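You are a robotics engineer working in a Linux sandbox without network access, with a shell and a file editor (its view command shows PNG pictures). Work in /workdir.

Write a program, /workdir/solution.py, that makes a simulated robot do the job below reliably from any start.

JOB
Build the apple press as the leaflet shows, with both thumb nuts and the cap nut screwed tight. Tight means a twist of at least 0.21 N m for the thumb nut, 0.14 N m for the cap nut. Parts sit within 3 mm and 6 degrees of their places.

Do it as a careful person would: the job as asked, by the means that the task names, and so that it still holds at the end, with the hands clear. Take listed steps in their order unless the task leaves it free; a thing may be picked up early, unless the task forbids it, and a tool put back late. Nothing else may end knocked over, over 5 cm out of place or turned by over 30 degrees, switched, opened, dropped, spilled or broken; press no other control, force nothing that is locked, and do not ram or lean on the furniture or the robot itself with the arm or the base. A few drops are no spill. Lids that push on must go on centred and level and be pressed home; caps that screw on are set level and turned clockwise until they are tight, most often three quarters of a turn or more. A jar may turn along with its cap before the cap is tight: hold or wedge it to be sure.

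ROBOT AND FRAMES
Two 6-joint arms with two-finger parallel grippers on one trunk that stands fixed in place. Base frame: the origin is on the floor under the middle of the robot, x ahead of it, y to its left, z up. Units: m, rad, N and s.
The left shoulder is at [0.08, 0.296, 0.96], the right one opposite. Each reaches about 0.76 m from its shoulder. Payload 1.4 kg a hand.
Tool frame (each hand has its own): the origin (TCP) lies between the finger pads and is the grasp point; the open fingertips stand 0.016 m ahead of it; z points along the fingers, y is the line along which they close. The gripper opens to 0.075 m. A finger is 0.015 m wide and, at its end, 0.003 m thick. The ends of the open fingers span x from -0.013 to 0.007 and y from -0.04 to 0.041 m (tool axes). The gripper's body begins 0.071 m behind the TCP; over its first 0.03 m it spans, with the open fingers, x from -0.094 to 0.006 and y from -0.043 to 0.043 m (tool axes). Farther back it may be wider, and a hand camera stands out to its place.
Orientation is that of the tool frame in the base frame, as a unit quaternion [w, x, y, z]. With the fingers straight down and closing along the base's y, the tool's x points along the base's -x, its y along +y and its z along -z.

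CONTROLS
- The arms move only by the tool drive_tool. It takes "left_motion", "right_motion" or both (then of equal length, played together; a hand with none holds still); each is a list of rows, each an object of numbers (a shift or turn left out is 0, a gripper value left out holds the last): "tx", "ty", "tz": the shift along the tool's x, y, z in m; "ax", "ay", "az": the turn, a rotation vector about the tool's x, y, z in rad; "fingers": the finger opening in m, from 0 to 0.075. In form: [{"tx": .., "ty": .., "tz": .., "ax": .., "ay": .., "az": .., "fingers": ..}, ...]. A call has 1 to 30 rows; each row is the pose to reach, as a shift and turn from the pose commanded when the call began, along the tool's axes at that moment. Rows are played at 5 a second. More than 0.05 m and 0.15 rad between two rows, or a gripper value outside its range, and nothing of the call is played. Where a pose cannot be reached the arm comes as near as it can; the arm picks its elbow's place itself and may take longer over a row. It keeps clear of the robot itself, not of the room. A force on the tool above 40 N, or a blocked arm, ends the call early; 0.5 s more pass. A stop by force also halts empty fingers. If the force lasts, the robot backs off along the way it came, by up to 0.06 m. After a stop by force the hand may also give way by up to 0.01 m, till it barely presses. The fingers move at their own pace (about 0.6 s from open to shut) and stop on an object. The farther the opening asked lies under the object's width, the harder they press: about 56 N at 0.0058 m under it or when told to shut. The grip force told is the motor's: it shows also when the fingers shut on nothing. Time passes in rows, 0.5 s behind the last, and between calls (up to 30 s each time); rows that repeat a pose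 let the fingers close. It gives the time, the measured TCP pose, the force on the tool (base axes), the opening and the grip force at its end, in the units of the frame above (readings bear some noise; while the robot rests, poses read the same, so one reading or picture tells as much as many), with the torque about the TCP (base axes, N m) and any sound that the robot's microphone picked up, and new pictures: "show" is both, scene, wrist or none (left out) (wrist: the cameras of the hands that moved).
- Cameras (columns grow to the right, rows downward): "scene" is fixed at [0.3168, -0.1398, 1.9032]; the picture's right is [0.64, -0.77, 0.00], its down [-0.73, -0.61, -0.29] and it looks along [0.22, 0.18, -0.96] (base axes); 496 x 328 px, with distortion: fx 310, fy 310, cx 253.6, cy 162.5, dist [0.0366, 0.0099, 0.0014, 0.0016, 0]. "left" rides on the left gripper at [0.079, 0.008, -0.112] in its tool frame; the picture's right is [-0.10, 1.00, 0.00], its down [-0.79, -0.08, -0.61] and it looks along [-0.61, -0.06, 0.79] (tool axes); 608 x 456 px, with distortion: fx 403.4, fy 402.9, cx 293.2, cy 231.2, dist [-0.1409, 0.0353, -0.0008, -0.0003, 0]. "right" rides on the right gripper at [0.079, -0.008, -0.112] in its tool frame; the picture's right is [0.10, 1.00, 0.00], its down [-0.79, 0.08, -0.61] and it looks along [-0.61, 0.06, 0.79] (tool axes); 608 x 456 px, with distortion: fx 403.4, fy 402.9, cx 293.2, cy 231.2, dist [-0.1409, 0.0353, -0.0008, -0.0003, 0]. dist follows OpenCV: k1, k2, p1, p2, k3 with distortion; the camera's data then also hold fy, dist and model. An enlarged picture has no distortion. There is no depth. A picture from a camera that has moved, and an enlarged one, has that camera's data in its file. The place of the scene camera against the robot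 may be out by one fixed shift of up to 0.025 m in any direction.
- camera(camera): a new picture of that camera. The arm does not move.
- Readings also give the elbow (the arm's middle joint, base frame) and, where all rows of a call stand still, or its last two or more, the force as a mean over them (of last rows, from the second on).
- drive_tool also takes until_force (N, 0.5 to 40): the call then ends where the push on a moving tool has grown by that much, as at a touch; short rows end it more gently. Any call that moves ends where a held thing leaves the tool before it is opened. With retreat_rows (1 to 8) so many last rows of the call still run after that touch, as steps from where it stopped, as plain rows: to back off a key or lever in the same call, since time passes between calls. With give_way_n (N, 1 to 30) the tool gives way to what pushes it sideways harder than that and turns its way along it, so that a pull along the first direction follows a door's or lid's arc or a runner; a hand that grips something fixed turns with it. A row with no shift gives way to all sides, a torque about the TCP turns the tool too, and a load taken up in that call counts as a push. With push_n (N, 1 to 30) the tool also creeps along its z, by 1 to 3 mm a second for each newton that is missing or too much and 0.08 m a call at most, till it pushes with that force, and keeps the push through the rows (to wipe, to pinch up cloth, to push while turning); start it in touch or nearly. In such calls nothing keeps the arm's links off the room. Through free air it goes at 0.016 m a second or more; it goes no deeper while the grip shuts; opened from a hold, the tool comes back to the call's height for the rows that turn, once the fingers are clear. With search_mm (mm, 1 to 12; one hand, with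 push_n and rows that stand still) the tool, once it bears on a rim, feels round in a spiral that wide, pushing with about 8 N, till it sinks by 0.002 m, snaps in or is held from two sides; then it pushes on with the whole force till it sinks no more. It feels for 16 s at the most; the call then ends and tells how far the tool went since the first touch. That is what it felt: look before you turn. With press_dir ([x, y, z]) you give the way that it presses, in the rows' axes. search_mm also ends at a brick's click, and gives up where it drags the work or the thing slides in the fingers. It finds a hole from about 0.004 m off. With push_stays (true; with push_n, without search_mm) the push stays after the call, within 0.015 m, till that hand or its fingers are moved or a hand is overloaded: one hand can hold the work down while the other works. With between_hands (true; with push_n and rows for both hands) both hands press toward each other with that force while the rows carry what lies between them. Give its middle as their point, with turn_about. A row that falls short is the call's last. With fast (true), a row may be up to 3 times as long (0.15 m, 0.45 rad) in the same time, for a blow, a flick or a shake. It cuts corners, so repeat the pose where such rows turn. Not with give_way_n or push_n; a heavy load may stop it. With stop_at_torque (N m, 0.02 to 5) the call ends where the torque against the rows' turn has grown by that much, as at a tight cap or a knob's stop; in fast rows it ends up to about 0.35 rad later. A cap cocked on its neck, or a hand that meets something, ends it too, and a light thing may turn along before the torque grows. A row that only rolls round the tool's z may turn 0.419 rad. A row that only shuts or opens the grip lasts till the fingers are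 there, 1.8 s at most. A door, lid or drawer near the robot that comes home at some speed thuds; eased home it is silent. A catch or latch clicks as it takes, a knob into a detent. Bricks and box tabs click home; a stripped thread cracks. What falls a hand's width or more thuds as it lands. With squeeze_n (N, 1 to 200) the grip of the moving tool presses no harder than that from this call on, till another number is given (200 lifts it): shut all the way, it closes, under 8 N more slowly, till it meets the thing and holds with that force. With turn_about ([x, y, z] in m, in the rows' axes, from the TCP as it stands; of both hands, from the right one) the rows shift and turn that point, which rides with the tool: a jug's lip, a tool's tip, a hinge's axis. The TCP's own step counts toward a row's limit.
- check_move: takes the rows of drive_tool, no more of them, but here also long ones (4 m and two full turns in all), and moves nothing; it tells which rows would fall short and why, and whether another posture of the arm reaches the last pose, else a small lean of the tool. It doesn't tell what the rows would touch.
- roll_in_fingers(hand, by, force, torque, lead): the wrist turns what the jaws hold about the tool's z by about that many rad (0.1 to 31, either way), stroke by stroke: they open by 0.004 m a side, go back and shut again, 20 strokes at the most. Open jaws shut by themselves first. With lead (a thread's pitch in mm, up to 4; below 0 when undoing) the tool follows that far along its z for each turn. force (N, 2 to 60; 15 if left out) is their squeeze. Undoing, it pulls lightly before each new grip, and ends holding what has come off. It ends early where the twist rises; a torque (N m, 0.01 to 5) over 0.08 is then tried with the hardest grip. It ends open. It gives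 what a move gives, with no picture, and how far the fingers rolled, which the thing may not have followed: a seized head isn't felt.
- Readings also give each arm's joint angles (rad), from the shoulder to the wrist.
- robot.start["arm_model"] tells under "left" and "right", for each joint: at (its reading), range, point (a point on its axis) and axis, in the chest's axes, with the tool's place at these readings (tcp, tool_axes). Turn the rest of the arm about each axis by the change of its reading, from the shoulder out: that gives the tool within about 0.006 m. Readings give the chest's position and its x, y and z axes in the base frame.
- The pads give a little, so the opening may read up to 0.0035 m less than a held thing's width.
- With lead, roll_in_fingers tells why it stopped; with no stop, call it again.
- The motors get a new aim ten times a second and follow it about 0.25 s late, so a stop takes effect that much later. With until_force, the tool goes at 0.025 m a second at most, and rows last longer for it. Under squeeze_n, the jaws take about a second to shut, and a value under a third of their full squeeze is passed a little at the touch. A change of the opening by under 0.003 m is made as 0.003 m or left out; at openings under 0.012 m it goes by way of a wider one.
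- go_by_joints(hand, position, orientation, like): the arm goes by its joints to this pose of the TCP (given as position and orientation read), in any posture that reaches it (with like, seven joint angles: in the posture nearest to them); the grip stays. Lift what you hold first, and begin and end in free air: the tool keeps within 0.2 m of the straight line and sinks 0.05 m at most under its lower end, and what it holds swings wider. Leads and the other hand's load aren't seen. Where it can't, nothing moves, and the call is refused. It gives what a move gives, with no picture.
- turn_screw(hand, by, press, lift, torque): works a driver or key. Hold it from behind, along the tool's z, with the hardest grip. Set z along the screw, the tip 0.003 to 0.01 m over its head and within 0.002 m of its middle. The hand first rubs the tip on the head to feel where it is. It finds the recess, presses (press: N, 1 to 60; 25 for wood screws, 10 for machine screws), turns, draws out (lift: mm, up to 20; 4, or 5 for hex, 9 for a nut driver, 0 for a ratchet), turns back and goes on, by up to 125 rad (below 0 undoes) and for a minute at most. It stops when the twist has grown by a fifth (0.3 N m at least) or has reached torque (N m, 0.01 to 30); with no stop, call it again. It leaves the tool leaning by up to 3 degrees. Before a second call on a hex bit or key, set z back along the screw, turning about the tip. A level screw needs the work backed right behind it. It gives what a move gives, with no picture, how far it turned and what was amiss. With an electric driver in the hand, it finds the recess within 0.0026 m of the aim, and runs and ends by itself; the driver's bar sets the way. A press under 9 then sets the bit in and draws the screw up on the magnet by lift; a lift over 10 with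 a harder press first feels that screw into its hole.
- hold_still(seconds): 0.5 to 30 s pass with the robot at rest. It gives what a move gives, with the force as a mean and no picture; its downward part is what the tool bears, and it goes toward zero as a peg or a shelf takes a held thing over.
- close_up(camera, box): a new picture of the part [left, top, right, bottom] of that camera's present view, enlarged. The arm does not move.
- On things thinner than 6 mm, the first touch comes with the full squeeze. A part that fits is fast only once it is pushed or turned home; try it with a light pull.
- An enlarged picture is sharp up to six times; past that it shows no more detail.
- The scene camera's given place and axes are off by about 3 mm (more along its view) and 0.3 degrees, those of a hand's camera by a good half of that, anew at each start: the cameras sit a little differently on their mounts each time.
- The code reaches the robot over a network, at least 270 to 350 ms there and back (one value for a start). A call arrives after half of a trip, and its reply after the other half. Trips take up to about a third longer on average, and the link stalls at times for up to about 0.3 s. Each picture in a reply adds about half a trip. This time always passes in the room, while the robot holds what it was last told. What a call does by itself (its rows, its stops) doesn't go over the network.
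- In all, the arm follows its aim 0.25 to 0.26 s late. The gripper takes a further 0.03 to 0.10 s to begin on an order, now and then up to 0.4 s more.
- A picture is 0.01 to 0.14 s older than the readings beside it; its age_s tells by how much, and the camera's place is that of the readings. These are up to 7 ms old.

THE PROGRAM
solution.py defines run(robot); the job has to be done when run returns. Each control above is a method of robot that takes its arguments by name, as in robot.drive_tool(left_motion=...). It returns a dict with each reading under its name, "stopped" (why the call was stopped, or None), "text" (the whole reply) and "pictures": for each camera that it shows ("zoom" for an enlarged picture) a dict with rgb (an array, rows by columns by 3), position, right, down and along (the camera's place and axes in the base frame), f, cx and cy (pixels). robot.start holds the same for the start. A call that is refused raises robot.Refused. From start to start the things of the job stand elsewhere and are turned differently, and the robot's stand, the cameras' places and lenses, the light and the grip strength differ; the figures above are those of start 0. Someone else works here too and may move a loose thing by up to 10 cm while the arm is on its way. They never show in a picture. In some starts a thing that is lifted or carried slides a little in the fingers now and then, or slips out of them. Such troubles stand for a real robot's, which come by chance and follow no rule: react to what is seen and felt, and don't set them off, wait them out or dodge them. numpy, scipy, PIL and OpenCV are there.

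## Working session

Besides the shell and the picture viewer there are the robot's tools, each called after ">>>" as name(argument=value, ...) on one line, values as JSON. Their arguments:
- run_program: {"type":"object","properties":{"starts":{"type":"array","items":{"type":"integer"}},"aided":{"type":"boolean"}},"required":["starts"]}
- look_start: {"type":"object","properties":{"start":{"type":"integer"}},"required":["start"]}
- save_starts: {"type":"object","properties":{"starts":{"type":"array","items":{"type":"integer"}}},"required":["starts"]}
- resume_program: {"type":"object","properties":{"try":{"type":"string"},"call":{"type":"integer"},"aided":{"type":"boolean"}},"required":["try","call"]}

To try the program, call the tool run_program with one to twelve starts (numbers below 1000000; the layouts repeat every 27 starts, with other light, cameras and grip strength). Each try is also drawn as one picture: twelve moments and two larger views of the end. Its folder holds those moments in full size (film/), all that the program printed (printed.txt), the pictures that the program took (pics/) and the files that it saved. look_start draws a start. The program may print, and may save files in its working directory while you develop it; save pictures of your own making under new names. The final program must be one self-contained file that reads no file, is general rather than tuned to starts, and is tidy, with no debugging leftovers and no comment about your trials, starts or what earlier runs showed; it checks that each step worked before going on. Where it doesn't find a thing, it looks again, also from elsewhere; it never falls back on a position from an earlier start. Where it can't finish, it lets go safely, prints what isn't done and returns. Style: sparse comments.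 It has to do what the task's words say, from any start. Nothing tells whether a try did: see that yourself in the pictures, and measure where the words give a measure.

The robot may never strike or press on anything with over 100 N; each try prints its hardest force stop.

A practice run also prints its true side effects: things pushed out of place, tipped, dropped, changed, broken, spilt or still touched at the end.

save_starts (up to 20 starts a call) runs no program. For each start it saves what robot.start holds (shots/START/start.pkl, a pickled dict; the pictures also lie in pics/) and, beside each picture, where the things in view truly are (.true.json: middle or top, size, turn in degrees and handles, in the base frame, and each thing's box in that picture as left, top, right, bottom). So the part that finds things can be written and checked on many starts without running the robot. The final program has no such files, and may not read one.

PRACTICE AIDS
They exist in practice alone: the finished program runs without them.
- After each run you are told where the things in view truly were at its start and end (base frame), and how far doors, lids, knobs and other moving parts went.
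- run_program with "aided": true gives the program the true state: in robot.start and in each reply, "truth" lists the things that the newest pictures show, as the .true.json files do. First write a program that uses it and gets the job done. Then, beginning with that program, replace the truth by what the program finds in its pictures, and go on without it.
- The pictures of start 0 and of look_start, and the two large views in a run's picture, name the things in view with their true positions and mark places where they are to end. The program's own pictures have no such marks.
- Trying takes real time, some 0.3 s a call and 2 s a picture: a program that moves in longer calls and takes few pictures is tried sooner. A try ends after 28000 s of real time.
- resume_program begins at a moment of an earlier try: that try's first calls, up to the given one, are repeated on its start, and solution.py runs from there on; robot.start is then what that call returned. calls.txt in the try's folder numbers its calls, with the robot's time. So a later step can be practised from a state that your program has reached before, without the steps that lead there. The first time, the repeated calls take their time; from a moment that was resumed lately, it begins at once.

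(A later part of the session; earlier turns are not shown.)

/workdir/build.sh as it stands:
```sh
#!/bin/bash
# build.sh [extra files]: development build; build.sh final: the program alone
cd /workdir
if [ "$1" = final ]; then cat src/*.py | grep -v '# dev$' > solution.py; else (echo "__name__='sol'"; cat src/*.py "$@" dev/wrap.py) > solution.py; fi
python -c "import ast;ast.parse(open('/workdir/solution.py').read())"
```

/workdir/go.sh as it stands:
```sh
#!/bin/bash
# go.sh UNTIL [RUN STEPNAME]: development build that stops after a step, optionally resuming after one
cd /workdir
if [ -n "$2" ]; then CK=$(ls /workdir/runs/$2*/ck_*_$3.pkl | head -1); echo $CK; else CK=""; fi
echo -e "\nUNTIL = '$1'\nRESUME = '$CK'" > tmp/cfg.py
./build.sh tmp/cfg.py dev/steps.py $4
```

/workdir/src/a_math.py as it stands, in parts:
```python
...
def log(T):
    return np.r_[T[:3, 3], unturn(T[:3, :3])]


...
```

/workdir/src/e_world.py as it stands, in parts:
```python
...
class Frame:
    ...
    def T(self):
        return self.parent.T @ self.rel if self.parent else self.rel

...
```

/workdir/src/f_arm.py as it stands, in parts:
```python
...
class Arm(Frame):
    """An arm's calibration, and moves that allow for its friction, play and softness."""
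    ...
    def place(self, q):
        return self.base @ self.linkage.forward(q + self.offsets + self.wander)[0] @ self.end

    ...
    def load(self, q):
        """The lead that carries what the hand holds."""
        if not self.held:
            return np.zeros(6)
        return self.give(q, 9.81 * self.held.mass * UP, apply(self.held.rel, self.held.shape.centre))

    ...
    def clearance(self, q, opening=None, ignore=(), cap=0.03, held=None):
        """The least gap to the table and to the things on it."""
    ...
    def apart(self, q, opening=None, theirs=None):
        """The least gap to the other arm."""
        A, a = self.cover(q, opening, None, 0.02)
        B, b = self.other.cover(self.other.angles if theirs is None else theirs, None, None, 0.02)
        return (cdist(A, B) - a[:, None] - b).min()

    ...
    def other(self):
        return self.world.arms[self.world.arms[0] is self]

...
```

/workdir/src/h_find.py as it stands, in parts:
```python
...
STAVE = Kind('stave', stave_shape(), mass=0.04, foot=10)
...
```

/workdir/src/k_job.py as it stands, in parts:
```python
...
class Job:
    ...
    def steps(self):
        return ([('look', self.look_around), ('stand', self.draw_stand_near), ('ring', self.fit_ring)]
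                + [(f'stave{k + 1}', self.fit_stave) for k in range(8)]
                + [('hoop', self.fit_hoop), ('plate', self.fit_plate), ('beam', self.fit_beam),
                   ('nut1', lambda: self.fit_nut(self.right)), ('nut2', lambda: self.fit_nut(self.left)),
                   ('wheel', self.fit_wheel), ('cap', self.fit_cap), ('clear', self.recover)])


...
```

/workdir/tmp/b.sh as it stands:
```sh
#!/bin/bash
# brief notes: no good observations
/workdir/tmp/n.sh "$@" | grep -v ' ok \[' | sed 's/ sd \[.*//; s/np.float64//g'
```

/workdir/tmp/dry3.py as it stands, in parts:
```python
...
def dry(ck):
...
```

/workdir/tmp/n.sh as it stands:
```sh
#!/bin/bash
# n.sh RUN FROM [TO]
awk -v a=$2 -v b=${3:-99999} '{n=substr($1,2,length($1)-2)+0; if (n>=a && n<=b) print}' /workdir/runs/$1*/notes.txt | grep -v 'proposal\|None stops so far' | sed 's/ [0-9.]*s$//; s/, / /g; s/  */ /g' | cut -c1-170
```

```bash
cd /workdir && cat dev/off.py; grep -n "SETBACK\|GAVE\|END" runs/037_start*/printed.txt; tmp/b.sh 037_start24 470 | head -60
```

```text
# offline helpers: exec this after building
import glob, os, json, sys
__name__ = 'sol'
exec(compile(open('/workdir/solution.py').read(), '/workdir/solution.py', 'exec'))
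def rundir(run): return sorted(glob.glob(f'/workdir/runs/{run}*'))[0]
def unpack(r):
    r = dict(r)
    if 'pictures' in r: r['pictures'] = {c: {**p, 'rgb': cv2.imdecode(p['rgb'], 1)} for c, p in r['pictures'].items()}
    return r
class Done(BaseException): pass
class Fake:
    fake = True
    class Refused(Exception): pass
    def __init__(self, run, stop=10**9):
        self.L, self.M = pickle.load(open(rundir(run) + '/log.pkl', 'rb')); self.start = unpack(self.L[0][2]); self.i = 0; self.stop = stop
    def __getattr__(self, name):
        def call(**kw):
            self.i += 1
            if self.i >= len(self.L) or self.i > self.stop: raise Done()
            n, _, r, _ = self.L[self.i]
            if (n in ('camera', 'close_up')) != (name in ('camera', 'close_up')): print('DIVERGED at', self.i, n, name); raise Done()
            if 'refused' in r: raise self.Refused(r['refused'])
            r = unpack(r)
            if r.get('pictures'): p = list(r['pictures'].values())[0]; r['pictures'] = {k: p for k in ('zoom', 'left', 'right', 'scene')}
            return r
        return call
def replay(run_, stop=10**9):
    try: run(Fake(run_, stop))
    except Done: pass
def canvas(view, sc=1.0, gam=0.7):
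    im = (255 * (view.rgb[:, :, ::-1] / 255.) ** gam).astype(np.uint8)
    return cv2.resize(im, None, fx=sc, fy=sc, interpolation=cv2.INTER_CUBIC if sc >= 1 else cv2.INTER_AREA)
def draw(im, m, sc=1.0, col=(0, 255, 0), T=None):
    if not hasattr(m, 'P'): return im
    for u in m.view.pixels(apply(m.T if T is None else T, m.P)): cv2.circle(im, tuple(np.round(((u + .5) * sc - .5) * 16).astype(int)), 11, col, -1, cv2.LINE_AA, 4)
    return im
def sheet(I, cols, name='tmp/s.png'):
    H = max(i.shape[0] for i in I); W = max(i.shape[1] for i in I)
    I = [cv2.copyMakeBorder(i, 0, H - i.shape[0], 0, W - i.shape[1], 0) for i in I]
    while len(I) % cols: I.append(I[0] * 0)
    cv2.imwrite('/workdir/' + name, np.vstack([np.hstack(I[i:i + cols]) for i in range(0, len(I), cols)]))
def truth_of(s):
    T = {}
    for c in ('scene', 'left', 'right'):
        for t in json.load(open(f'/workdir/shots/{s % 27}/pics/000_{c}.true.json'))['things']: T.setdefault(t['name'], set()).add((*t['centre'], t['yaw']))
    return T
class Shot:
    def __init__(self, s): self.start = pickle.load(open(f'/workdir/shots/{s}/start.pkl', 'rb'))
import inspect, io, contextlib
def views_of(run_):
    """replays a run; gives {call: (view, camera pose, hand shape, hand pose)} and the world"""
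    V = {}; W = []; old = Eyes.shoot
    def shoot(self, camera, *a, **k):
        v = old(self, camera, *a, **k); W[:] = [self.world]
        arm = camera.parent; v.T = camera.T.copy(); v.hand = [(arm.hand.shape, arm.T.copy())] if arm else []; V[_m.ROBOT.n] = v
        return v
    Eyes.shoot = shoot
    global HOOK
    def HOOK(w, v, b, m): v.T = v.camera.T.copy()
    with contextlib.redirect_stdout(io.StringIO()): replay(run_)
    Eyes.shoot = old
    return V, W[0]
def seen_points(v, sh, T, others=(), px=5):
    eye = inv(T)[:3, 3]; P, D, _ = sh.outline(eye, px * norm(eye - sh.centre) / v.f[0]); C = apply(T, P); uv = v.pixels(C)
    ok = v.inside(uv) & (C[:, 2] > 0.02); i = np.flatnonzero(ok); ok[i] = ~sh.hides(P[i], eye)
    for o, To in list(v.hand) + list(others):
        To = inv(To) @ v.T; i = np.flatnonzero(ok); ok[i] = ~o.hides(apply(To, C[i]), To[:3, 3], 0.3 * MM)
    t = v.pixels(apply(T, P + 1e-4 * D)) - uv; t /= norm(t)[:, None] + 1e-12
    return P, uv, np.c_[t[:, 1], -t[:, 0]], ok
def fit_dims(make, views, B, free, par={}, sched=(10, 7, 5, 3, 2, 1.5, 1.2), others=(), body_sd=(5, .3, .05, 3), view_sd=(0.7, 0.1), wp=0.2):
    par = {**{k: p.default for k, p in inspect.signature(make).parameters.items()}, **par}; p0 = dict(par); nf = len(free); nv = len(views)
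    X = np.zeros(6 + 6 * nv); Lw = np.r_[np.full(nf, wp), 1 / np.diag(spread(*body_sd)), np.tile(1 / np.diag(spread(view_sd[0], view_sd[0], view_sd[1], view_sd[1])), nv)] * 8
    def Tof(X, m): return exp(X[6 + 6 * m:12 + 6 * m]) @ inv(views[m].T) @ B @ exp(X[:6])
    div = Shape._divide
    for sig in sched:
        sh = make(**par); shs = [make(**{**par, k: par[k] + 0.02}) for k in free]; Js = []; pos = []; st = []
        for m, v in enumerate(views):
            T = Tof(X, m); rec = []
            def d1(l, s): rec.append(div(l, s)); return rec[-1]
            Shape._divide = staticmethod(d1); P, uv, n, ok = seen_points(v, sh, T, others); J = np.zeros((len(P), nf + len(X))); eye = inv(T)[:3, 3]
            for k, s2 in enumerate(shs):
                it = iter(rec); Shape._divide = staticmethod(lambda l, s: next(it)); P2 = s2.outline(eye, 5 * norm(eye - sh.centre) / v.f[0])[0]
                if len(P2) == len(P): J[:, k] = ((v.pixels(apply(T, P2)) - uv) * n).sum(1) / 0.02
            Shape._divide = staticmethod(div)
            for k in list(range(6)) + list(range(6 + 6 * m, 12 + 6 * m)):
                X2 = X.copy(); X2[k] += 1e-5; J[:, nf + k] = ((v.pixels(apply(Tof(X2, m), P)) - uv) * n).sum(1) / 1e-5
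            a, b = v.peaks(uv[ok], n[ok], 31); Js.append(J[ok]); pos.append(a); st.append(b)
        J = np.vstack(Js); pos = np.vstack(pos); a = np.vstack(st); x = np.zeros(J.shape[1]); off = np.r_[[par[k] - p0[k] for k in free], X]
        for it in range(8):
            w = a * np.exp(-.5 * ((pos - (J @ x)[:, None]) / sig) ** 2); Wt = w.sum(1); r = (w * pos).sum(1) / (Wt + 1e-9); Wt = Wt / (Wt + .15) / sig ** 2
            H = (J.T * Wt) @ J + np.diag(Lw); x = np.linalg.solve(H, (J.T * Wt) @ r - Lw * off)
        for k, key in enumerate(free): par[key] += x[k]
        X += x[nf:]
    sd = np.sqrt(np.diag(np.linalg.inv(H)) * 8)
    print(' '.join(f'{k}={par[k]:.2f}({sd[i]:.2f})' for i, k in enumerate(free)), 'inl', round(float((Wt * sig ** 2).mean()), 2), 'body', mmdeg(exp(X[:6])))
    return par, [Tof(X, m) for m in range(nv)], B @ exp(X[:6])
def overlay(v, sh, T, sc=1.0, others=(), im=None, col=(0, 255, 0)):
    im = canvas(v, sc) if im is None else im; P, uv, n, ok = seen_points(v, sh, T, others, 5 / sc)
    for u in uv[ok]: cv2.circle(im, tuple(np.round(((u + .5) * sc - .5) * 16).astype(int)), 11, col, -1, cv2.LINE_AA, 4)
    return im
runs/037_start22/printed.txt:12:[331] 711s SETBACK the left arm met something follow
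runs/037_start22/printed.txt:33:[338] 725s SETBACK 'NoneType' object has no attribute 'loosen' let_go
runs/037_start22/printed.txt:34:[351] 757s SETBACK the left arm met something follow
runs/037_start22/printed.txt:35:[354] 763s SETBACK the left arm met something follow
runs/037_start22/printed.txt:56:[360] 774s SETBACK 'NoneType' object has no attribute 'loosen' let_go
runs/037_start22/printed.txt:58:[456] 1034s SETBACK no free way reach
runs/037_start22/printed.txt:59:[532] 1275s SETBACK the wheel is not where it was follow
runs/037_start22/printed.txt:63:[678] 1643s END clear real 3853
runs/037_start23/printed.txt:13:[350] 708s SETBACK the left arm met something follow
runs/037_start23/printed.txt:34:[358] 722s SETBACK 'NoneType' object has no attribute 'loosen' let_go
runs/037_start23/printed.txt:35:[371] 755s SETBACK the left arm met something follow
runs/037_start23/printed.txt:36:[374] 761s SETBACK the left arm met something follow
runs/037_start23/printed.txt:57:[379] 771s SETBACK 'NoneType' object has no attribute 'loosen' let_go
runs/037_start23/printed.txt:58:[389] 796s SETBACK the left arm met something follow
runs/037_start23/printed.txt:59:[389] 796s GAVE UP beam the left arm met something
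runs/037_start23/printed.txt:60:[393] 803s END beam real 1712
runs/037_start24/printed.txt:14:[479] 1072s SETBACK no free way approach
runs/037_start24/printed.txt:35:[483] 1090s SETBACK 'NoneType' object has no attribute 'loosen' let_go
runs/037_start24/printed.txt:36:[483] 1090s SETBACK no free way recover
runs/037_start24/printed.txt:37:[483] 1090s SETBACK no free way recover
runs/037_start24/printed.txt:38:[483] 1090s SETBACK no free way recover
runs/037_start24/printed.txt:39:[483] 1090s SETBACK no free way recover
runs/037_start24/printed.txt:40:[483] 1090s GAVE UP nut2 no free way
runs/037_start24/printed.txt:41:[483] 1090s END nut2 real 2491
runs/037_start26/printed.txt:14:[665] 1577s SETBACK the cap nut is not where it was drive
runs/037_start26/printed.txt:16:[696] 1641s END clear real 3892
runs/037_start29/printed.txt:12:[364] 730s SETBACK the plate is not where it was reach
runs/037_start29/printed.txt:13:[393] 782s SETBACK the plate is lost recover
runs/037_start29/printed.txt:14:[421] 829s SETBACK the plate is lost recover
runs/037_start29/printed.txt:15:[449] 876s SETBACK the plate is lost recover
runs/037_start29/printed.txt:16:[477] 921s SETBACK the plate is lost recover
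runs/037_start29/printed.txt:22:[813] 1774s END clear real 4139
runs/037_start31/printed.txt:15:[623] 1473s END clear real 3531
runs/037_start32/printed.txt:16:[647] 1533s END clear real 3652
runs/037_start33/printed.txt:11:[297] 664s SETBACK the plate is not where it was follow
runs/037_start33/printed.txt:17:[634] 1560s END clear real 3636
runs/037_start35/printed.txt:13:[477] 1018s SETBACK the thumb nut is not where it was reach
runs/037_start35/printed.txt:17:[715] 1626s END clear real 3804
runs/037_start36/printed.txt:1:[49] 109s SETBACK the ring is not where it was reach
runs/037_start36/printed.txt:12:[317] 693s SETBACK the fingers met something at the hoop take
runs/037_start36/printed.txt:17:[504] 1153s SETBACK the thumb nut is not where it was reach
runs/037_start36/printed.txt:21:[711] 1722s END clear real 3931
runs/037_start37/printed.txt:14:[410] 962s SETBACK the thumb nut is not where it was reach
runs/037_start37/printed.txt:18:[641] 1570s END clear real 3653
runs/037_start38/printed.txt:17:[690] 1639s END clear real 3902
[470] 1046s error [0.2 0.3 -0.2 0.0 0.1 101.8]
[470] 1046s STEP nut2
[470] 1046s screw left thumb nut pitch 48 40.710347782811155 -89.28965221718884
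[477] 1068s reach miss [0. 1.5 0.3] [-0.0 0.4 -0.1]
[478] 1070s closed 28.3 of 29.5 57.7
[479] 1072s SETBACK no free way approach
[481] 1088s lowered to 0.0 2 [-1.0 1.6 -0.6 0.6 0.3 0.0] [-5.4 7.8 4.3]
[483] 1090s SETBACK 'NoneType' object has no attribute 'loosen' let_go
[483] 1090s SETBACK no free way recover
[483] 1090s SETBACK no free way recover
[483] 1090s SETBACK no free way recover
[483] 1090s SETBACK no free way recover
[483] 1090s GAVE UP nut2 no free way
[483] 1090s END nut2 real 2491
```

```bash
cd /workdir && ./go.sh clear && cat > tmp/r4.py <<'EOF'
import sys; run_, step_ = sys.argv[1:3]; sys.argv = sys.argv[:1]
exec(open('/workdir/tmp/dry3.py').read())
job = dry(f'/workdir/runs/{run_}*/ck_*_{step_}.pkl')
oroute = Arm.route
def route(self, goal, opening=None, margin=0.018):
    t = time.process_time(); p = oroute(self, goal, opening, margin)
    print('route', self.side, self.T[:3, 3], '->', self.place(goal)[:3, 3], margin, p is not None, 'apart', round(self.apart(self.angles, opening), 3), round(self.apart(goal, opening), 3), 'clear', round(self.clearance(self.angles, opening), 4), round(self.clearance(goal, opening), 4), 'other', self.other.T[:3, 3], f'{time.process_time() - t:.1f}s')
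    if p is None and '-v' in os.environ.get('V', ''):
        for q in np.linspace(self.angles, goal, 15): print('    ', self.place(q)[:3, 3], round(self.apart(q, opening), 3), round(self.clearance(q, opening), 3))
    return p
Arm.route = route
for b in job.world.bodies: print(b.name, b.T[:3, 3]) if b.kind is not STAVE else 0
for name, step in job.steps()[job.progress:][:1]:
    try: step()
    except Setback as e: print('SETBACK', e)
EOF
cd tmp/w1 && V=-v python ../r4.py 037_start24 nut1 2>&1 | grep -v '^\[' | head -80
```

```text
stand [ 0.503 -0.005  0.74 ]
rack [0.494 0.266 0.74 ]
beam [ 0.501 -0.005  0.925]
ring [ 0.502 -0.005  0.78 ]
hoop [ 0.502 -0.005  0.874]
cap nut [ 0.55  -0.402  0.74 ]
wheel [ 0.457 -0.416  0.74 ]
plate [ 0.502 -0.006  0.802]
thumb nut [ 0.483 -0.102  0.943]
thumb nut [ 0.411 -0.263  0.74 ]
rest [0.655 0.262 0.74 ]
route right [ 0.48  -0.11   0.985] -> [ 0.27 -0.36  1.  ] 0.018 True apart 0.183 0.329 clear 0.0156 0.03 other [0.29  0.068 1.097] 0.4s
route left [0.29  0.068 1.097] -> [ 0.408 -0.258  0.791] 0.018 True apart 0.326 0.123 clear 0.03 0.0222 other [ 0.27 -0.36  1.  ] 0.5s
route left [ 0.408 -0.258  0.788] -> [0.518 0.088 0.989] 0.018 False apart 0.124 0.314 clear 0.03 0.0215 other [ 0.27 -0.36  1.  ] 2.1s
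     [ 0.408 -0.258  0.788] 0.124 0.03
     [ 0.424 -0.238  0.798] 0.138 0.03
     [ 0.438 -0.217  0.81 ] 0.147 0.03
     [ 0.452 -0.195  0.821] 0.159 0.03
     [ 0.464 -0.172  0.834] 0.173 0.005
     [ 0.475 -0.148  0.847] 0.189 -0.008
     [ 0.485 -0.124  0.861] 0.204 -0.021
     [ 0.494 -0.099  0.875] 0.216 -0.01
     [ 0.501 -0.074  0.89 ] 0.23 -0.008
     [ 0.507 -0.047  0.905] 0.245 -0.008
     [ 0.512 -0.021  0.921] 0.261 -0.01
     [0.515 0.006 0.937] 0.278 -0.008
     [0.517 0.033 0.954] 0.288 -0.006
     [0.518 0.06  0.971] 0.3 0.01
     [0.518 0.088 0.989] 0.314 0.021
route left [ 0.408 -0.258  0.788] -> [0.518 0.088 0.989] 0.018 False apart 0.124 0.314 clear 0.03 0.0215 other [ 0.27 -0.36  1.  ] 1.9s
     [ 0.408 -0.258  0.788] 0.124 0.03
     [ 0.424 -0.238  0.798] 0.138 0.03
     [ 0.438 -0.217  0.81 ] 0.147 0.03
     [ 0.452 -0.195  0.821] 0.159 0.03
     [ 0.464 -0.172  0.834] 0.173 0.005
     [ 0.475 -0.148  0.847] 0.189 -0.008
     [ 0.485 -0.124  0.861] 0.204 -0.021
     [ 0.494 -0.099  0.875] 0.216 -0.01
     [ 0.501 -0.074  0.89 ] 0.23 -0.008
     [ 0.507 -0.047  0.905] 0.245 -0.008
     [ 0.512 -0.021  0.921] 0.261 -0.01
     [0.515 0.006 0.937] 0.278 -0.008
     [0.517 0.033 0.954] 0.288 -0.006
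     [0.518 0.06  0.971] 0.3 0.01
     [0.518 0.088 0.989] 0.314 0.021
route left [ 0.408 -0.258  0.788] -> [0.518 0.088 0.989] 0.011 False apart 0.124 0.314 clear 0.03 0.0215 other [ 0.27 -0.36  1.  ] 2.0s
     [ 0.408 -0.258  0.788] 0.124 0.03
     [ 0.424 -0.238  0.798] 0.138 0.03
     [ 0.438 -0.217  0.81 ] 0.147 0.03
     [ 0.452 -0.195  0.821] 0.159 0.03
     [ 0.464 -0.172  0.834] 0.173 0.005
     [ 0.475 -0.148  0.847] 0.189 -0.008
     [ 0.485 -0.124  0.861] 0.204 -0.021
     [ 0.494 -0.099  0.875] 0.216 -0.01
     [ 0.501 -0.074  0.89 ] 0.23 -0.008
     [ 0.507 -0.047  0.905] 0.245 -0.008
     [ 0.512 -0.021  0.921] 0.261 -0.01
     [0.515 0.006 0.937] 0.278 -0.008
     [0.517 0.033 0.954] 0.288 -0.006
     [0.518 0.06  0.971] 0.3 0.01
     [0.518 0.088 0.989] 0.314 0.021
route left [ 0.408 -0.258  0.788] -> [0.518 0.088 0.989] 0.006 False apart 0.124 0.314 clear 0.03 0.0215 other [ 0.27 -0.36  1.  ] 2.0s
     [ 0.408 -0.258  0.788] 0.124 0.03
     [ 0.424 -0.238  0.798] 0.138 0.03
     [ 0.438 -0.217  0.81 ] 0.147 0.03
     [ 0.452 -0.195  0.821] 0.159 0.03
     [ 0.464 -0.172  0.834] 0.173 0.005
     [ 0.475 -0.148  0.847] 0.189 -0.008
     [ 0.485 -0.124  0.861] 0.204 -0.021
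     [ 0.494 -0.099  0.875] 0.216 -0.01
     [ 0.501 -0.074  0.89 ] 0.23 -0.008
     [ 0.507 -0.047  0.905] 0.245 -0.008
     [ 0.512 -0.021  0.921] 0.261 -0.01
     [0.515 0.006 0.937] 0.278 -0.008
     [0.517 0.033 0.954] 0.288 -0.006
     [0.518 0.06  0.971] 0.3 0.01
     [0.518 0.088 0.989] 0.314 0.021
SETBACK no free way
```

View /workdir/runs/037_start24/film.png

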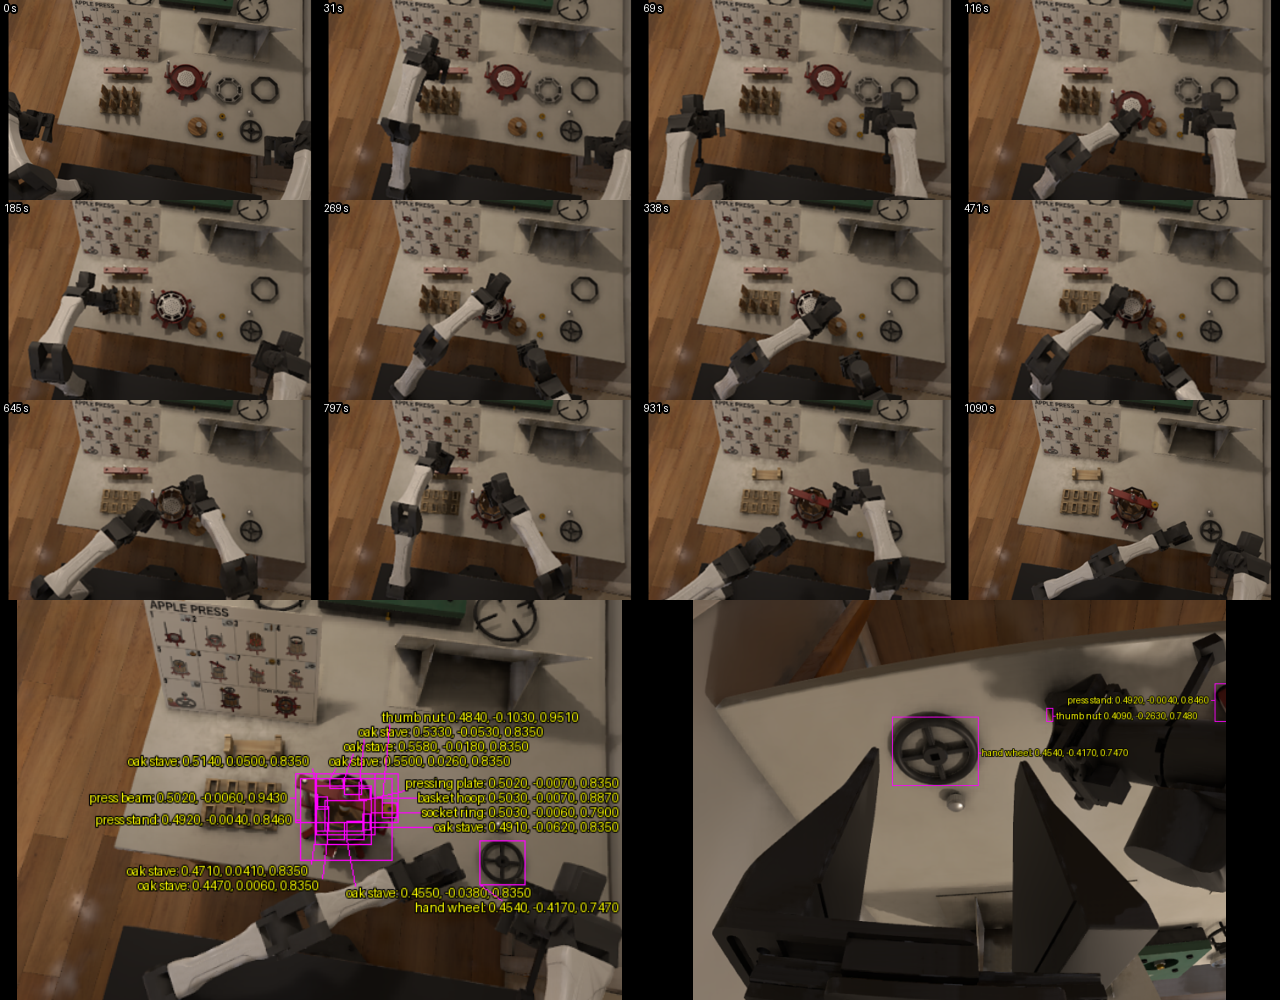

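```bash
cd /workdir && python - <<'EOF'
import pickle, numpy as np
for s in range(27):
    st = pickle.load(open(f'shots/{s}/start.pkl','rb'))
    print(s, np.round(st['left_position'],2), np.round(st['right_position'],2), end=' | ' if s%3<2 else '\n')
EOF
cat src/a_math.py | sed -n 1,118p; cat tmp/c6.py; python tmp/c6.py 037
```

```text
0 [0.31 0.25 1.  ] [ 0.29 -0.42  1.  ] | 1 [0.24 0.49 0.99] [ 0.29 -0.43  0.99] | 2 [0.24 0.49 0.99] [ 0.28 -0.43  0.99]
3 [0.31 0.25 1.03] [ 0.29 -0.42  0.99] | 4 [0.22 0.51 1.  ] [ 0.29 -0.41  1.  ] | 5 [0.23 0.5  0.99] [ 0.26 -0.06  1.  ]
6 [0.32 0.23 1.  ] [ 0.29 -0.41  1.  ] | 7 [0.23 0.5  0.99] [ 0.29 -0.42  0.99] | 8 [0.24 0.49 0.99] [ 0.28 -0.43  1.  ]
9 [0.29 0.27 1.  ] [ 0.27 -0.03  1.  ] | 10 [0.29 0.27 1.  ] [ 0.29 -0.41  0.99] | 11 [0.32 0.23 1.  ] [ 0.29 -0.41  1.  ]
12 [0.31 0.25 1.  ] [ 0.29 -0.43  0.99] | 13 [0.23 0.5  0.99] [ 0.29 -0.42  0.99] | 14 [0.24 0.49 0.99] [ 0.28 -0.44  1.  ]
15 [0.32 0.23 1.  ] [ 0.27 -0.06  1.  ] | 16 [0.23 0.49 1.03] [ 0.28 -0.42  0.99] | 17 [0.23 0.49 1.03] [ 0.29 -0.43  1.02]
18 [0.24 0.49 0.99] [ 0.28 -0.43  0.99] | 19 [0.25 0.48 1.  ] [ 0.27 -0.45  1.  ] | 20 [0.24 0.49 0.99] [ 0.26 -0.08  1.  ]
21 [0.3  0.26 1.02] [ 0.29 -0.41  1.  ] | 22 [0.22 0.51 1.02] [ 0.3  -0.41  1.  ] | 23 [0.24 0.48 0.99] [ 0.28 -0.44  0.99]
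24 [0.23 0.5  0.99] [ 0.28 -0.43  0.99] | 25 [0.23 0.5  1.03] [ 0.29 -0.42  0.99] | 26 [0.24 0.49 0.99] [ 0.28 -0.43  0.99]
"""Builds the apple press.

Every part is measured by fitting an edge model to the pictures. One Kalman filter
holds the poses of the parts together with the calibration of the arms and cameras.
"""
from itertools import product

import cv2
import numpy as np
from scipy.linalg import block_diag
from scipy.spatial import ConvexHull
from scipy.spatial.distance import cdist

MM = 0.001
DEG = np.pi / 180
TABLE = 0.74
UP = np.array([0.0, 0.0, 1.0])
DOWN = np.diag([-1.0, 1.0, -1.0])


class Setback(Exception):
    """A step did not work out and may be tried again."""


class Lost(Setback):
    def __init__(self, body):
        super().__init__(f'the {body.name} is not where it was')
        self.body = body


# ---------------------------------------------------------------- geometry

def turn(v):
    return cv2.Rodrigues(np.array(v, float))[0]


def unturn(R):
    return cv2.Rodrigues(np.ascontiguousarray(R))[0].ravel()


def pose(R=np.eye(3), p=(0, 0, 0)):
    T = np.eye(4)
    T[:3, :3], T[:3, 3] = R, p
    return T


def flat(x=0.0, y=0.0, z=0.0, yaw=0.0):
    return pose(turn([0, 0, yaw]), (x, y, z))


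def leaning(p, heading, pitch):
    """A tool pose whose fingers lean from straight down toward the heading."""
    return pose(turn([0, 0, heading]) @ turn([0, -pitch, 0]) @ DOWN, p)


def moved(T, by):
    return pose(T[:3, :3], T[:3, 3] + by)


def inv(T):
    return pose(T[:3, :3].T, -T[:3, :3].T @ T[:3, 3])


def exp(x):
    return pose(turn(x[3:]), x[:3])


def log(T):
    return np.r_[T[:3, 3], unturn(T[:3, :3])]


def between(A, B, t):
    R = turn(t * unturn(B[:3, :3] @ A[:3, :3].T)) @ A[:3, :3]
    return pose(R, A[:3, 3] + t * (B[:3, 3] - A[:3, 3]))


def adjoint(T):
    R, A = T[:3, :3], np.zeros((6, 6))
    A[:3, :3] = A[3:, 3:] = R
    A[:3, 3:] = np.cross(T[:3, 3], R.T).T
    return A


def apply(T, P):
    return P @ T[:3, :3].T + T[:3, 3]


def norm(v):
    return np.linalg.norm(v, axis=-1)


def yaw_of(T):
    return np.arctan2(T[1, 0], T[0, 0])


def tilt_of(T):
    return np.arccos(np.clip(T[2, 2], -1, 1))


def wrap(a, period=2 * np.pi):
    return (a + period / 2) % period - period / 2


def from_quaternion(q):
    w, v = q[0], np.array(q[1:], float)
    return turn(2 * np.arctan2(norm(v), w) * v / max(norm(v), 1e-12))


def to_quaternion(R):
    v = unturn(R)
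    return [float(c) for c in np.r_[np.cos(norm(v) / 2), v * np.sinc(norm(v) / (2 * np.pi)) / 2]]


def spread(xy, z, tilt, yaw):
    """Covariance of a pose from its deviations in mm and degrees."""
    return np.diag(np.r_[np.broadcast_to(xy, 2) * MM, z * MM, np.broadcast_to(tilt, 2) * DEG, yaw * DEG] ** 2)


import pickle,glob,sys,numpy as np,re
for d in sorted(glob.glob(f'/workdir/runs/{sys.argv[1]}*')):
    N=open(d+'/notes.txt').read().split('\n'); step=None; R={}
    for l in N:
        if 'STEP' in l: step=l.split()[-1]
        if step in('nut1','nut2','cap'):
            r=R.setdefault(step,dict(z=[],h=[],tw=[],p=[],w=[]))
            if ' spin ' in l: r['z'].append([float(x) for x in l.split('[')[2].split(']')[0].split()])
            if ' height ' in l: r['h'].append(round(float(l.split()[-1]),1))
            if ' twist ' in l: r['tw'].append(l.split('twist')[1].split()[1]+('s' if 'torque' in l else ''))
            if ' screw ' in l: r['p']=l.split('screw')[1].split()[0][0]+l.split('pitch')[1].split()[0]+'/'+str(round(float(l.split()[-2])-float(l.split()[-1])))
    for s,r in R.items():
        if r['z']:
            z=np.array(r['z']); print(d[-2:],s,r['p'],len(z),'z %.1f..%.1f xy %.1f'%(z[:,2].min(),z[:,2].max(),np.hypot(*z[:,:2].T).max()),r['h'],' '.join(r['tw']))
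22 nut1 r48/130 18 z -1.7..14.0 xy 18.8 [7.8, 2.5, 0.3] 109 25s 6s
22 nut2 l40/130 15 z -0.9..1.0 xy 5.0 [8.4, -0.0] 69 130 63s 6s
22 cap r55/110 16 z -1.1..1.8 xy 7.3 [6.7, 1.2, 0.3] 69 109 109 109 103s 15s 65s 6s
24 nut1 r40/130 13 z -2.1..0.6 xy 5.0 [7.7, 1.1] 110 129 129 125s 14s
26 nut1 r48/130 12 z -2.9..-0.6 xy 5.2 [6.8, 1.0] 109 129 111s 129 129 46s 7s
26 nut2 l55/130 14 z 0.2..3.2 xy 6.7 [7.8, 0.4] 49 129 129 129 107s 27s
26 cap r55/110 16 z -3.0..-0.4 xy 5.7 [6.4, 0.3, -0.0] 89 110 109 109 71s 32s
29 nut1 r32/130 13 z -1.3..2.3 xy 5.3 [7.4, 1.3] 130 129 130 123s 6s
29 nut2 l55/130 14 z 0.2..2.3 xy 4.5 [8.0, 1.4] 49 118s 130 113s 68s 14s
29 cap r55/110 16 z -1.3..1.0 xy 6.2 [6.5, 1.0, 0.2] 69 109 109 100s 109 35s 3s 37s 3s
31 nut1 r48/130 14 z -2.5..0.1 xy 7.6 [7.8, 1.0] 109 117s 103s 106s 34s
31 nut2 l40/130 14 z -2.2..-0.5 xy 4.6 [8.3, 0.6] 69 129 129 65s 11s
31 cap r55/110 16 z -2.4..1.5 xy 5.7 [6.6, 0.8] 69 100s 92s 110 83s 24s
32 nut1 r48/130 14 z -3.0..-0.2 xy 6.7 [7.9, 1.6] 109 115s 114s 129 99s 92s 6s
32 nut2 l48/130 14 z -1.4..-0.6 xy 6.1 [7.8, 1.1] 110 114s 129 90s 6s
32 cap r55/110 16 z -1.8..0.8 xy 6.2 [6.5, 1.2] 90 109 109 109 110 42s 4s
33 nut1 r48/130 13 z -3.9..-0.7 xy 6.5 [7.3, 1.0] 89 88s 98s 101s 107s 78s 33s
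33 nut2 l40/130 15 z -2.6..-0.8 xy 5.5 [8.4, 0.5] 49 129 92s 5s
33 cap r63/110 19 z -0.8..2.3 xy 7.0 [6.7, 1.8, 0.5, 0.1] 89 109 109 56s 4s 58s 5s
35 nut1 r40/130 14 z -2.2..-0.3 xy 5.4 [7.9, 1.0] 110 130 129 49s 19s
35 nut2 l55/130 13 z -0.2..4.4 xy 6.3 [7.4, 1.0] 119 129 129 110s 85s 54s 27s
35 cap r55/110 16 z -2.0..1.9 xy 6.0 [6.5, 0.1, -0.2] 69 100s 99s 109 62s 3s 67s 3s
36 nut1 r48/130 13 z -3.1..-0.4 xy 7.6 [7.6, 0.7] 89 107s 91s 113s 98s 71s 12s
36 nut2 l40/130 14 z -1.8..0.4 xy 4.3 [8.3, 1.2] 110 130 114s 15s
36 cap r63/110 16 z -0.4..2.2 xy 7.4 [6.7, 1.1, -0.0] 79 109 110 110 110 27s 15s 6s 15s
37 nut1 r40/130 14 z -2.9..-0.1 xy 5.9 [7.8, 0.4] 109 129 123s 39s
37 nut2 l40/130 13 z -2.5..-0.9 xy 4.7 [7.8, 1.4] 69 129 129 129 71s 15s
37 cap r55/110 16 z -1.1..1.7 xy 6.6 [6.7, 1.1, 0.3] 69 109 109 109 109 55s 6s 29s 5s
38 nut1 r48/130 14 z -2.3..1.4 xy 7.4 [8.0, 0.7] 109 130 129 126s 6s
38 nut2 l40/130 15 z -3.2..-0.3 xy 4.9 [8.7, 1.0] 49 128 113s 6s
38 cap r63/110 16 z 0.4..4.2 xy 6.7 [6.6, 0.2, 0.0, 0.3] 89 109 109 109 109 109 59s 21s 109 7s 20s 81s 21s
```

```bash
cd /workdir && for r in 29 33 37; do echo == $r; awk '/STEP cap/{f=1} f' runs/037_start$r/notes.txt | grep -E 'twist|closed|height|wheel \[|screw|reach miss' | sed 's/np.float64//g' | cut -c1-200 | tail -28; done; cat tmp/tr.py
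```

```text
== 29
[721] 1540s screw right cap nut pitch 55 87.88623558200379 -22.113764417996197
[728] 1559s reach miss [-0.7  0.6  2.1] [-0.0, -0.3, -0.2]
[730] 1559s   height 6.5
[748] 1647s   height 1.04
[749] 1650s closed 25.8 of 26.5 56.8
[750] 1655s   twist 110 109 None [0.2, 0.02, 0.09]
[753] 1661s closed 25.5 of 26.5 57.3
[754] 1666s   twist 110 109 None [0.14, 0.12, 0.05]
[757] 1672s closed 25.8 of 26.5 56.9
[758] 1676s   twist 110 100 stopped in row 10 (right hand): the torque grew by the amount asked; the commanded pose is now the measured one [0.14, 0.06, -0.11]
[762] 1682s closed 25.8 of 26.5 57.1
[763] 1690s   twist 110 109 None [0.1, 0.14, 0.14]
[766] 1696s closed 25.5 of 26.5 57.2
[767] 1698s   twist 110 35 stopped in row 5 (right hand): the torque grew by the amount asked; the commanded pose is now the measured one [0.16, 0.04, -0.25]
[771] 1703s closed 25.5 of 26.5 57.1
[772] 1705s   twist 110 3 stopped in row 4 (right hand): the torque grew by the amount asked; the commanded pose is now the measured one [-0.08, -0.09, -0.18]
[780] 1711s   wheel [-0.2, 0.1, -0.3, -0.4, -0.4, 6.3]
[786] 1726s reach miss [0.7 1.4 0.9] [-0.3, -0.1, -0.6]
[787] 1728s closed 30.6 of 32.0 56.6
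[791] 1736s screw right cap nut pitch 55 87.80924836606229 -22.190751633937705
[794] 1745s reach miss [ 0.8 -0.7  2.6] [0.4, 0.1, -0.1]
[795] 1747s reach miss [-0.7  0.7  0.3] [0.1, 0.1, -0.2]
[797] 1747s   height 0.25
[798] 1750s closed 25.5 of 26.5 56.9
[799] 1752s   twist 110 37 stopped in row 6 (right hand): the torque grew by the amount asked; the commanded pose is now the measured one [0.23, 0.01, -0.2]
[803] 1758s closed 25.5 of 26.5 57.2
[804] 1759s   twist 110 3 stopped in row 4 (right hand): the torque grew by the amount asked; the commanded pose is now the measured one [0.02, 0.0, -0.23]
[811] 1764s   wheel [-0.1, 0.1, 0.1, -0.2, -0.2, -0.1]
== 33
[528] 1266s screw right cap nut pitch 48 78.95915983022947 -11.04084016977053
[531] 1278s reach miss [-0.8 -0.6  0.7] [0.1, 0.2, 0.0]
[532] 1280s closed 25.7 of 26.5 59.0
[548] 1320s   twist 90 89 None [-0.03, 0.08, 0.09]
[552] 1327s screw right cap nut pitch 63 88.95915983022947 -21.04084016977053
[557] 1341s reach miss [-0.3 -0.5  1.3] [-0.1, -0.1, -0.2]
[559] 1341s   height 6.65
[577] 1432s   height 1.76
[582] 1450s   height 0.48
[583] 1454s closed 25.5 of 26.5 58.7
[584] 1460s   twist 110 109 None [0.07, 0.12, 0.09]
[587] 1467s closed 25.7 of 26.5 59.1
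[588] 1471s   twist 110 109 None [0.12, 0.1, 0.1]
[591] 1478s closed 26.0 of 26.5 59.1
[592] 1481s   twist 110 56 stopped in row 7 (right hand): the torque grew by the amount asked; the commanded pose is now the measured one [-0.03, 0.01, -0.37]
[596] 1487s closed 25.7 of 26.5 59.4
[597] 1489s   twist 110 4 stopped in row 4 (right hand): the torque grew by the amount asked; the commanded pose is now the measured one [-0.04, -0.24, -0.37]
[604] 1494s   wheel [-0.2, -0.2, -0.4, -0.1, 0.0, 6.8]
[607] 1505s reach miss [0.6 0.1 2. ] [0.1, -0.0, -0.2]
[608] 1507s closed 30.7 of 32.0 59.0
[612] 1514s screw right cap nut pitch 63 88.98108279262567 -21.018917207374322
[615] 1523s reach miss [0.5 0.1 1. ] [-0.2, 0.0, 0.1]
[617] 1523s   height 0.11
[618] 1527s closed 26.0 of 26.5 58.6
[619] 1530s   twist 110 58 stopped in row 9 (right hand): the torque grew by the amount asked; the commanded pose is now the measured one [0.02, 0.12, -0.3]
[623] 1537s closed 25.7 of 26.5 58.3
[624] 1539s   twist 110 5 stopped in row 4 (right hand): the torque grew by the amount asked; the commanded pose is now the measured one [-0.02, -0.22, -0.38]
[631] 1544s   wheel [-0.2, 0.5, -0.3, -0.1, -0.3, 0.6]
== 37
[548] 1331s   twist 70 69 None [0.02, 0.14, 0.13]
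[552] 1338s screw right cap nut pitch 55 90.7331354144393 -19.266864585560704
[558] 1356s reach miss [0.1 0.7 0.4] [-0.1, -0.0, -0.2]
[560] 1356s   height 6.65
[578] 1446s   height 1.15
[579] 1449s closed 25.5 of 26.5 51.1
[580] 1454s   twist 110 109 None [0.08, 0.19, 0.11]
[583] 1460s closed 25.8 of 26.5 51.5
[584] 1464s   twist 110 109 None [0.0, 0.08, 0.12]
[587] 1470s closed 26.1 of 26.5 51.1
[588] 1474s   twist 110 109 None [0.05, 0.1, 0.11]
[591] 1480s closed 25.6 of 26.5 50.6
[592] 1485s   twist 110 109 None [0.01, 0.17, 0.12]
[595] 1491s closed 26.0 of 26.5 50.9
[596] 1494s   twist 110 55 stopped in row 7 (right hand): the torque grew by the amount asked; the commanded pose is now the measured one [-0.07, 0.07, -0.39]
[600] 1500s closed 26.0 of 26.5 51.3
[601] 1502s   twist 110 6 stopped in row 4 (right hand): the torque grew by the amount asked; the commanded pose is now the measured one [0.01, -0.02, -0.33]
[609] 1508s   wheel [-0.2, 0.1, -0.2, -0.2, -0.2, 7.0]
[614] 1523s reach miss [-1.2 -0.3  0.5] [-0.1, 0.2, -0.6]
[615] 1524s closed 30.7 of 32.0 50.5
[620] 1533s screw right cap nut pitch 55 90.70075123967352 -19.29924876032648
[623] 1542s reach miss [0.1 0.5 1.4] [-0.1, -0.2, -0.0]
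[625] 1542s   height 0.33
[626] 1546s closed 26.0 of 26.5 51.3
[627] 1548s   twist 110 29 stopped in row 5 (right hand): the torque grew by the amount asked; the commanded pose is now the measured one [0.2, 0.06, -0.2]
[631] 1554s closed 25.8 of 26.5 51.4
[632] 1555s   twist 110 5 stopped in row 4 (right hand): the torque grew by the amount asked; the commanded pose is now the measured one [-0.07, -0.11, -0.34]
[639] 1560s   wheel [0.3, 0.1, 0.4, 0.2, -0.2, -0.8]
# tr.py RUN lo hi name : changes in the true state of things
import pickle,glob,sys
d=sorted(glob.glob(f'/workdir/runs/{sys.argv[1]}*'))[0]; L,M=pickle.load(open(d+'/log.pkl','rb'))
base=0 if 'arm_model' in L[0][2] and L[0][2].get('time_s',1)<.5 else int(open(d+'/notes.txt').read().split(']')[0][1:])
last=None
for n in range(int(sys.argv[2]),min(int(sys.argv[3])+1,len(L)+base)):
    name,k,r,t=L[n-base]; T=r.get('truth')
    if T is None: continue
    if isinstance(T,dict): T=T.get('things',T)
    cur=[(x['name'][-5:],*[round(c*1000) for c in x['centre']],int(x['yaw']),x.get('tilt')) for x in T if any(w in x['name'] for w in sys.argv[4].split(','))]
    if cur!=last: print(n,name[:6],str(cur).replace("'",'').replace(',',''))
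    last=cur
```

```bash
cd /workdir && python - <<'EOF'
import pickle,glob
for s in (29,33,37,22,36,38,35,31,32,26):
    L,M=pickle.load(open(f'runs/037_start{s}/log.pkl','rb'))
    last=None; out=[]
    for n,(name,k,r,t) in enumerate(L):
        T=r.get('truth')
        if T is None: continue
        if isinstance(T,dict): T=T.get('things',T)
        for x in T:
            if 'cap' in x['name'] and x['centre'][2]>0.9:
                cur=(x['centre'],x['yaw'])
                if cur!=last: out.append((n,x['centre'][2],x['yaw']))
                last=cur
    print(s,out)
print(L[-3][2]['truth'] if 'truth' in L[-3][2] else [l for l in L if 'truth' in l[2]][-1][2]['truth'])
EOF
```

```text
29 []
33 []
37 []
22 []
36 []
38 []
35 []
31 []
32 [(574, 1.026, 2.0), (578, 1.02, 2.0), (582, 1.02, 3.0), (583, 1.008, 3.0), (584, 1.008, -86.0), (597, 1.008, 174.0), (598, 1.007, 80.0), (599, 1.007, -9.0), (600, 1.007, -100.0), (601, 1.006, 163.0), (602, 1.006, 69.0), (603, 1.006, -31.0), (604, 1.005, -122.0), (605, 1.005, 146.0), (606, 1.005, 53.0), (607, 1.004, -35.0), (608, 1.004, -128.0), (609, 1.004, 141.0), (610, 1.003, 52.0), (611, 1.003, -35.0), (612, 1.003, -128.0), (616, 1.002, 128.0), (618, 1.002, 137.0), (620, 1.002, 33.0), (622, 1.002, 37.0), (624, 1.002, -77.0), (626, 1.002, -72.0), (628, 1.001, -180.0), (630, 1.001, -175.0), (632, 1.001, 147.0)]
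26 []
[{'name': 'press stand', 'centre': [0.5, -0.017, 0.846], 'size': [0.228, 0.2, 0.212], 'yaw': -97.0, 'tilt': 0, 'foot_top_z': [0.74, 0.952]}, {'name': 'socket ring', 'centre': [0.512, -0.017, 0.79], 'size': [0.135, 0.135, 0.02], 'yaw': -52.0, 'tilt': 0, 'foot_top_z': [0.78, 0.8]}, {'name': 'oak stave', 'centre': [0.468, -0.052, 0.835], 'size': [0.014, 0.035, 0.11], 'yaw': -142.0, 'tilt': 0, 'foot_top_z': [0.78, 0.89]}, {'name': 'oak stave', 'centre': [0.546, -0.063, 0.835], 'size': [0.014, 0.035, 0.11], 'yaw': 127.0, 'tilt': 0, 'foot_top_z': [0.78, 0.89]}, {'name': 'oak stave', 'centre': [0.519, 0.039, 0.835], 'size': [0.014, 0.035, 0.11], 'yaw': -97.0, 'tilt': 0, 'foot_top_z': [0.78, 0.89]}, {'name': 'oak stave', 'centre': [0.568, -0.025, 0.835], 'size': [0.014, 0.035, 0.11], 'yaw': 173.0, 'tilt': 0, 'foot_top_z': [0.78, 0.89]}, {'name': 'oak stave', 'centre': [0.504, -0.073, 0.835], 'size': [0.014, 0.035, 0.11], 'yaw': -97.0, 'tilt': 0, 'foot_top_z': [0.78, 0.89]}, {'name': 'oak stave', 'centre': [0.455, -0.01, 0.835], 'size': [0.014, 0.035, 0.11], 'yaw': 173.0, 'tilt': 0, 'foot_top_z': [0.78, 0.89]}, {'name': 'oak stave', 'centre': [0.477, 0.028, 0.835], 'size': [0.014, 0.035, 0.11], 'yaw': -52.0, 'tilt': 0, 'foot_top_z': [0.78, 0.89]}, {'name': 'oak stave', 'centre': [0.557, 0.016, 0.835], 'size': [0.014, 0.035, 0.11], 'yaw': -142.0, 'tilt': 1, 'foot_top_z': [0.78, 0.89]}, {'name': 'basket hoop', 'centre': [0.513, -0.016, 0.887], 'size': [0.128, 0.128, 0.026], 'yaw': -52.0, 'tilt': 0, 'foot_top_z': [0.874, 0.9]}, {'name': 'pressing plate', 'centre': [0.511, -0.02, 0.835], 'size': [0.094, 0.094, 0.069], 'yaw': -72.0, 'tilt': 0, 'foot_top_z': [0.801, 0.87]}, {'name': 'press beam', 'centre': [0.511, -0.018, 0.943], 'size': [0.23, 0.04, 0.107], 'yaw': -97.0, 'tilt':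 0, 'foot_top_z': [0.89, 0.997]}, {'name': 'hand wheel', 'centre': [0.511, -0.018, 0.982], 'size': [0.107, 0.107, 0.014], 'yaw': -6.0, 'tilt': 0, 'foot_top_z': [0.975, 0.989]}, {'name': 'thumb nut', 'centre': [0.525, 0.079, 0.951], 'size': [0.029, 0.029, 0.017], 'yaw': 75.0, 'tilt': 0, 'foot_top_z': [0.943, 0.96]}, {'name': 'thumb nut', 'centre': [0.499, -0.115, 0.951], 'size': [0.029, 0.029, 0.017], 'yaw': 84.0, 'tilt': 0, 'foot_top_z': [0.943, 0.96]}]
```

```bash
cd /workdir && cat > tmp/c7.py <<'EOF'
import pickle,glob,sys,re
for d in sorted(glob.glob(f'/workdir/runs/{sys.argv[1]}*')):
    L,M=pickle.load(open(d+'/log.pkl','rb')); N=open(d+'/notes.txt').read().split('\n'); step=None; out={}
    for l in N:
        if 'STEP' in l: step=l.split()[-1]
        if ' twist ' in l:
            n=int(l[1:l.index(']')]); a=l.split('twist')[1].split()[1]+('s' if 'torque' in l else '')
            def yaw(n):
                while 'truth' not in L[n][2]: n-=1
                T=L[n][2]['truth']; T=T.get('things',T) if isinstance(T,dict) else T
                c=[x for x in T if ('cap' if step=='cap' else 'thumb') in x['name'] and x['centre'][2]>0.9]
                if not c: return None
                x=max(c,key=lambda x:x['centre'][1]*(1 if step=='nut2' else -1)); return x['yaw']
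            y0,y1=yaw(n-1),yaw(n)
            out.setdefault(step,[]).append(a+(f'({(y0-y1+90)%360-90:.0f})' if None not in (y0,y1) else '')+l.split('[')[-1].split(',')[-1].replace(']',''))
    for s,o in out.items(): print(d[-2:],s,' | '.join(o[-4:]))
EOF
python tmp/c7.py 037
```

```text
22 nut1 109(109) 0.1 | 25s(0) -0.23 | 6s(0) -0.45
22 nut2 69(69) 0.13 | 130(131) 0.08 | 63s(59) -0.73 | 6s(2) -0.42
22 cap 103s -0.2 | 15s -0.43 | 65s -0.34 | 6s -0.36
24 nut1 129(128) 0.09 | 129(130) 0.1 | 125s(124) -0.3 | 14s(9) -0.56
26 nut1 129(127) 0.09 | 129(129) 0.09 | 46s(42) -0.51 | 7s(7) -0.64
26 nut2 129(128) 0.11 | 129(128) 0.1 | 107s(112) -0.36 | 27s(10) -0.57
26 cap 109 0.09 | 109 0.13 | 71s -0.29 | 32s -0.36
29 nut1 129(130) 0.13 | 130(127) 0.11 | 123s(110) -0.43 | 6s(2) -0.51
29 nut2 130(132) 0.1 | 113s(113) -0.1 | 68s(53) -0.51 | 14s(3) -0.3
29 cap 35s -0.25 | 3s -0.18 | 37s -0.2 | 3s -0.23
31 nut1 117s(118) -0.09 | 103s(103) -0.23 | 106s(107) -0.26 | 34s(19) -0.63
31 nut2 129(129) 0.12 | 129(125) 0.1 | 65s(53) -0.58 | 11s(5) -0.59
31 cap 92s -0.19 | 110 0.08 | 83s -0.3 | 24s -0.13
32 nut1 129(130) 0.08 | 99s(99) -0.13 | 92s(77) -0.43 | 6s(4) -0.32
32 nut2 114s(113) -0.14 | 129(126) 0.09 | 90s(86) -0.54 | 6s(6) -0.47
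32 cap 109(114) 0.1 | 110(108) 0.13 | 42s(38) -0.3 | 4s(0) -0.36
33 nut1 101s(100) -0.11 | 107s(108) -0.17 | 78s(78) -0.42 | 33s(13) -0.4
33 nut2 49(49) 0.12 | 129(130) 0.09 | 92s(88) -0.64 | 5s(6) -0.51
33 cap 56s -0.37 | 4s -0.37 | 58s -0.3 | 5s -0.38
35 nut1 130(129) 0.09 | 129(125) 0.1 | 49s(34) -0.51 | 19s(1) -0.41
35 nut2 110s(108) -0.1 | 85s(40) -0.26 | 54s(0) -0.24 | 27s(0) -0.29
35 cap 62s -0.3 | 3s -0.2 | 67s -0.25 | 3s -0.16
36 nut1 113s(112) -0.1 | 98s(98) -0.12 | 71s(57) -0.68 | 12s(1) -0.56
36 nut2 110(109) 0.08 | 130(128) 0.1 | 114s(115) -0.39 | 15s(4) -0.49
36 cap 27s -0.36 | 15s -0.34 | 6s -0.39 | 15s -0.36
37 nut1 109(107) 0.11 | 129(129) 0.1 | 123s(121) -0.19 | 39s(35) -0.31
37 nut2 129(122) 0.1 | 129(128) 0.1 | 71s(56) -0.6 | 15s(2) -0.46
37 cap 55s -0.39 | 6s -0.33 | 29s -0.2 | 5s -0.34
38 nut1 130(130) 0.11 | 129(130) 0.11 | 126s(127) -0.26 | 6s(7) -0.58
38 nut2 49(49) 0.13 | 128(127) 0.13 | 113s(103) -0.46 | 6s(5) -0.32
38 cap 7s -0.37 | 20s -0.34 | 81s -0.3 | 21s -0.34
```

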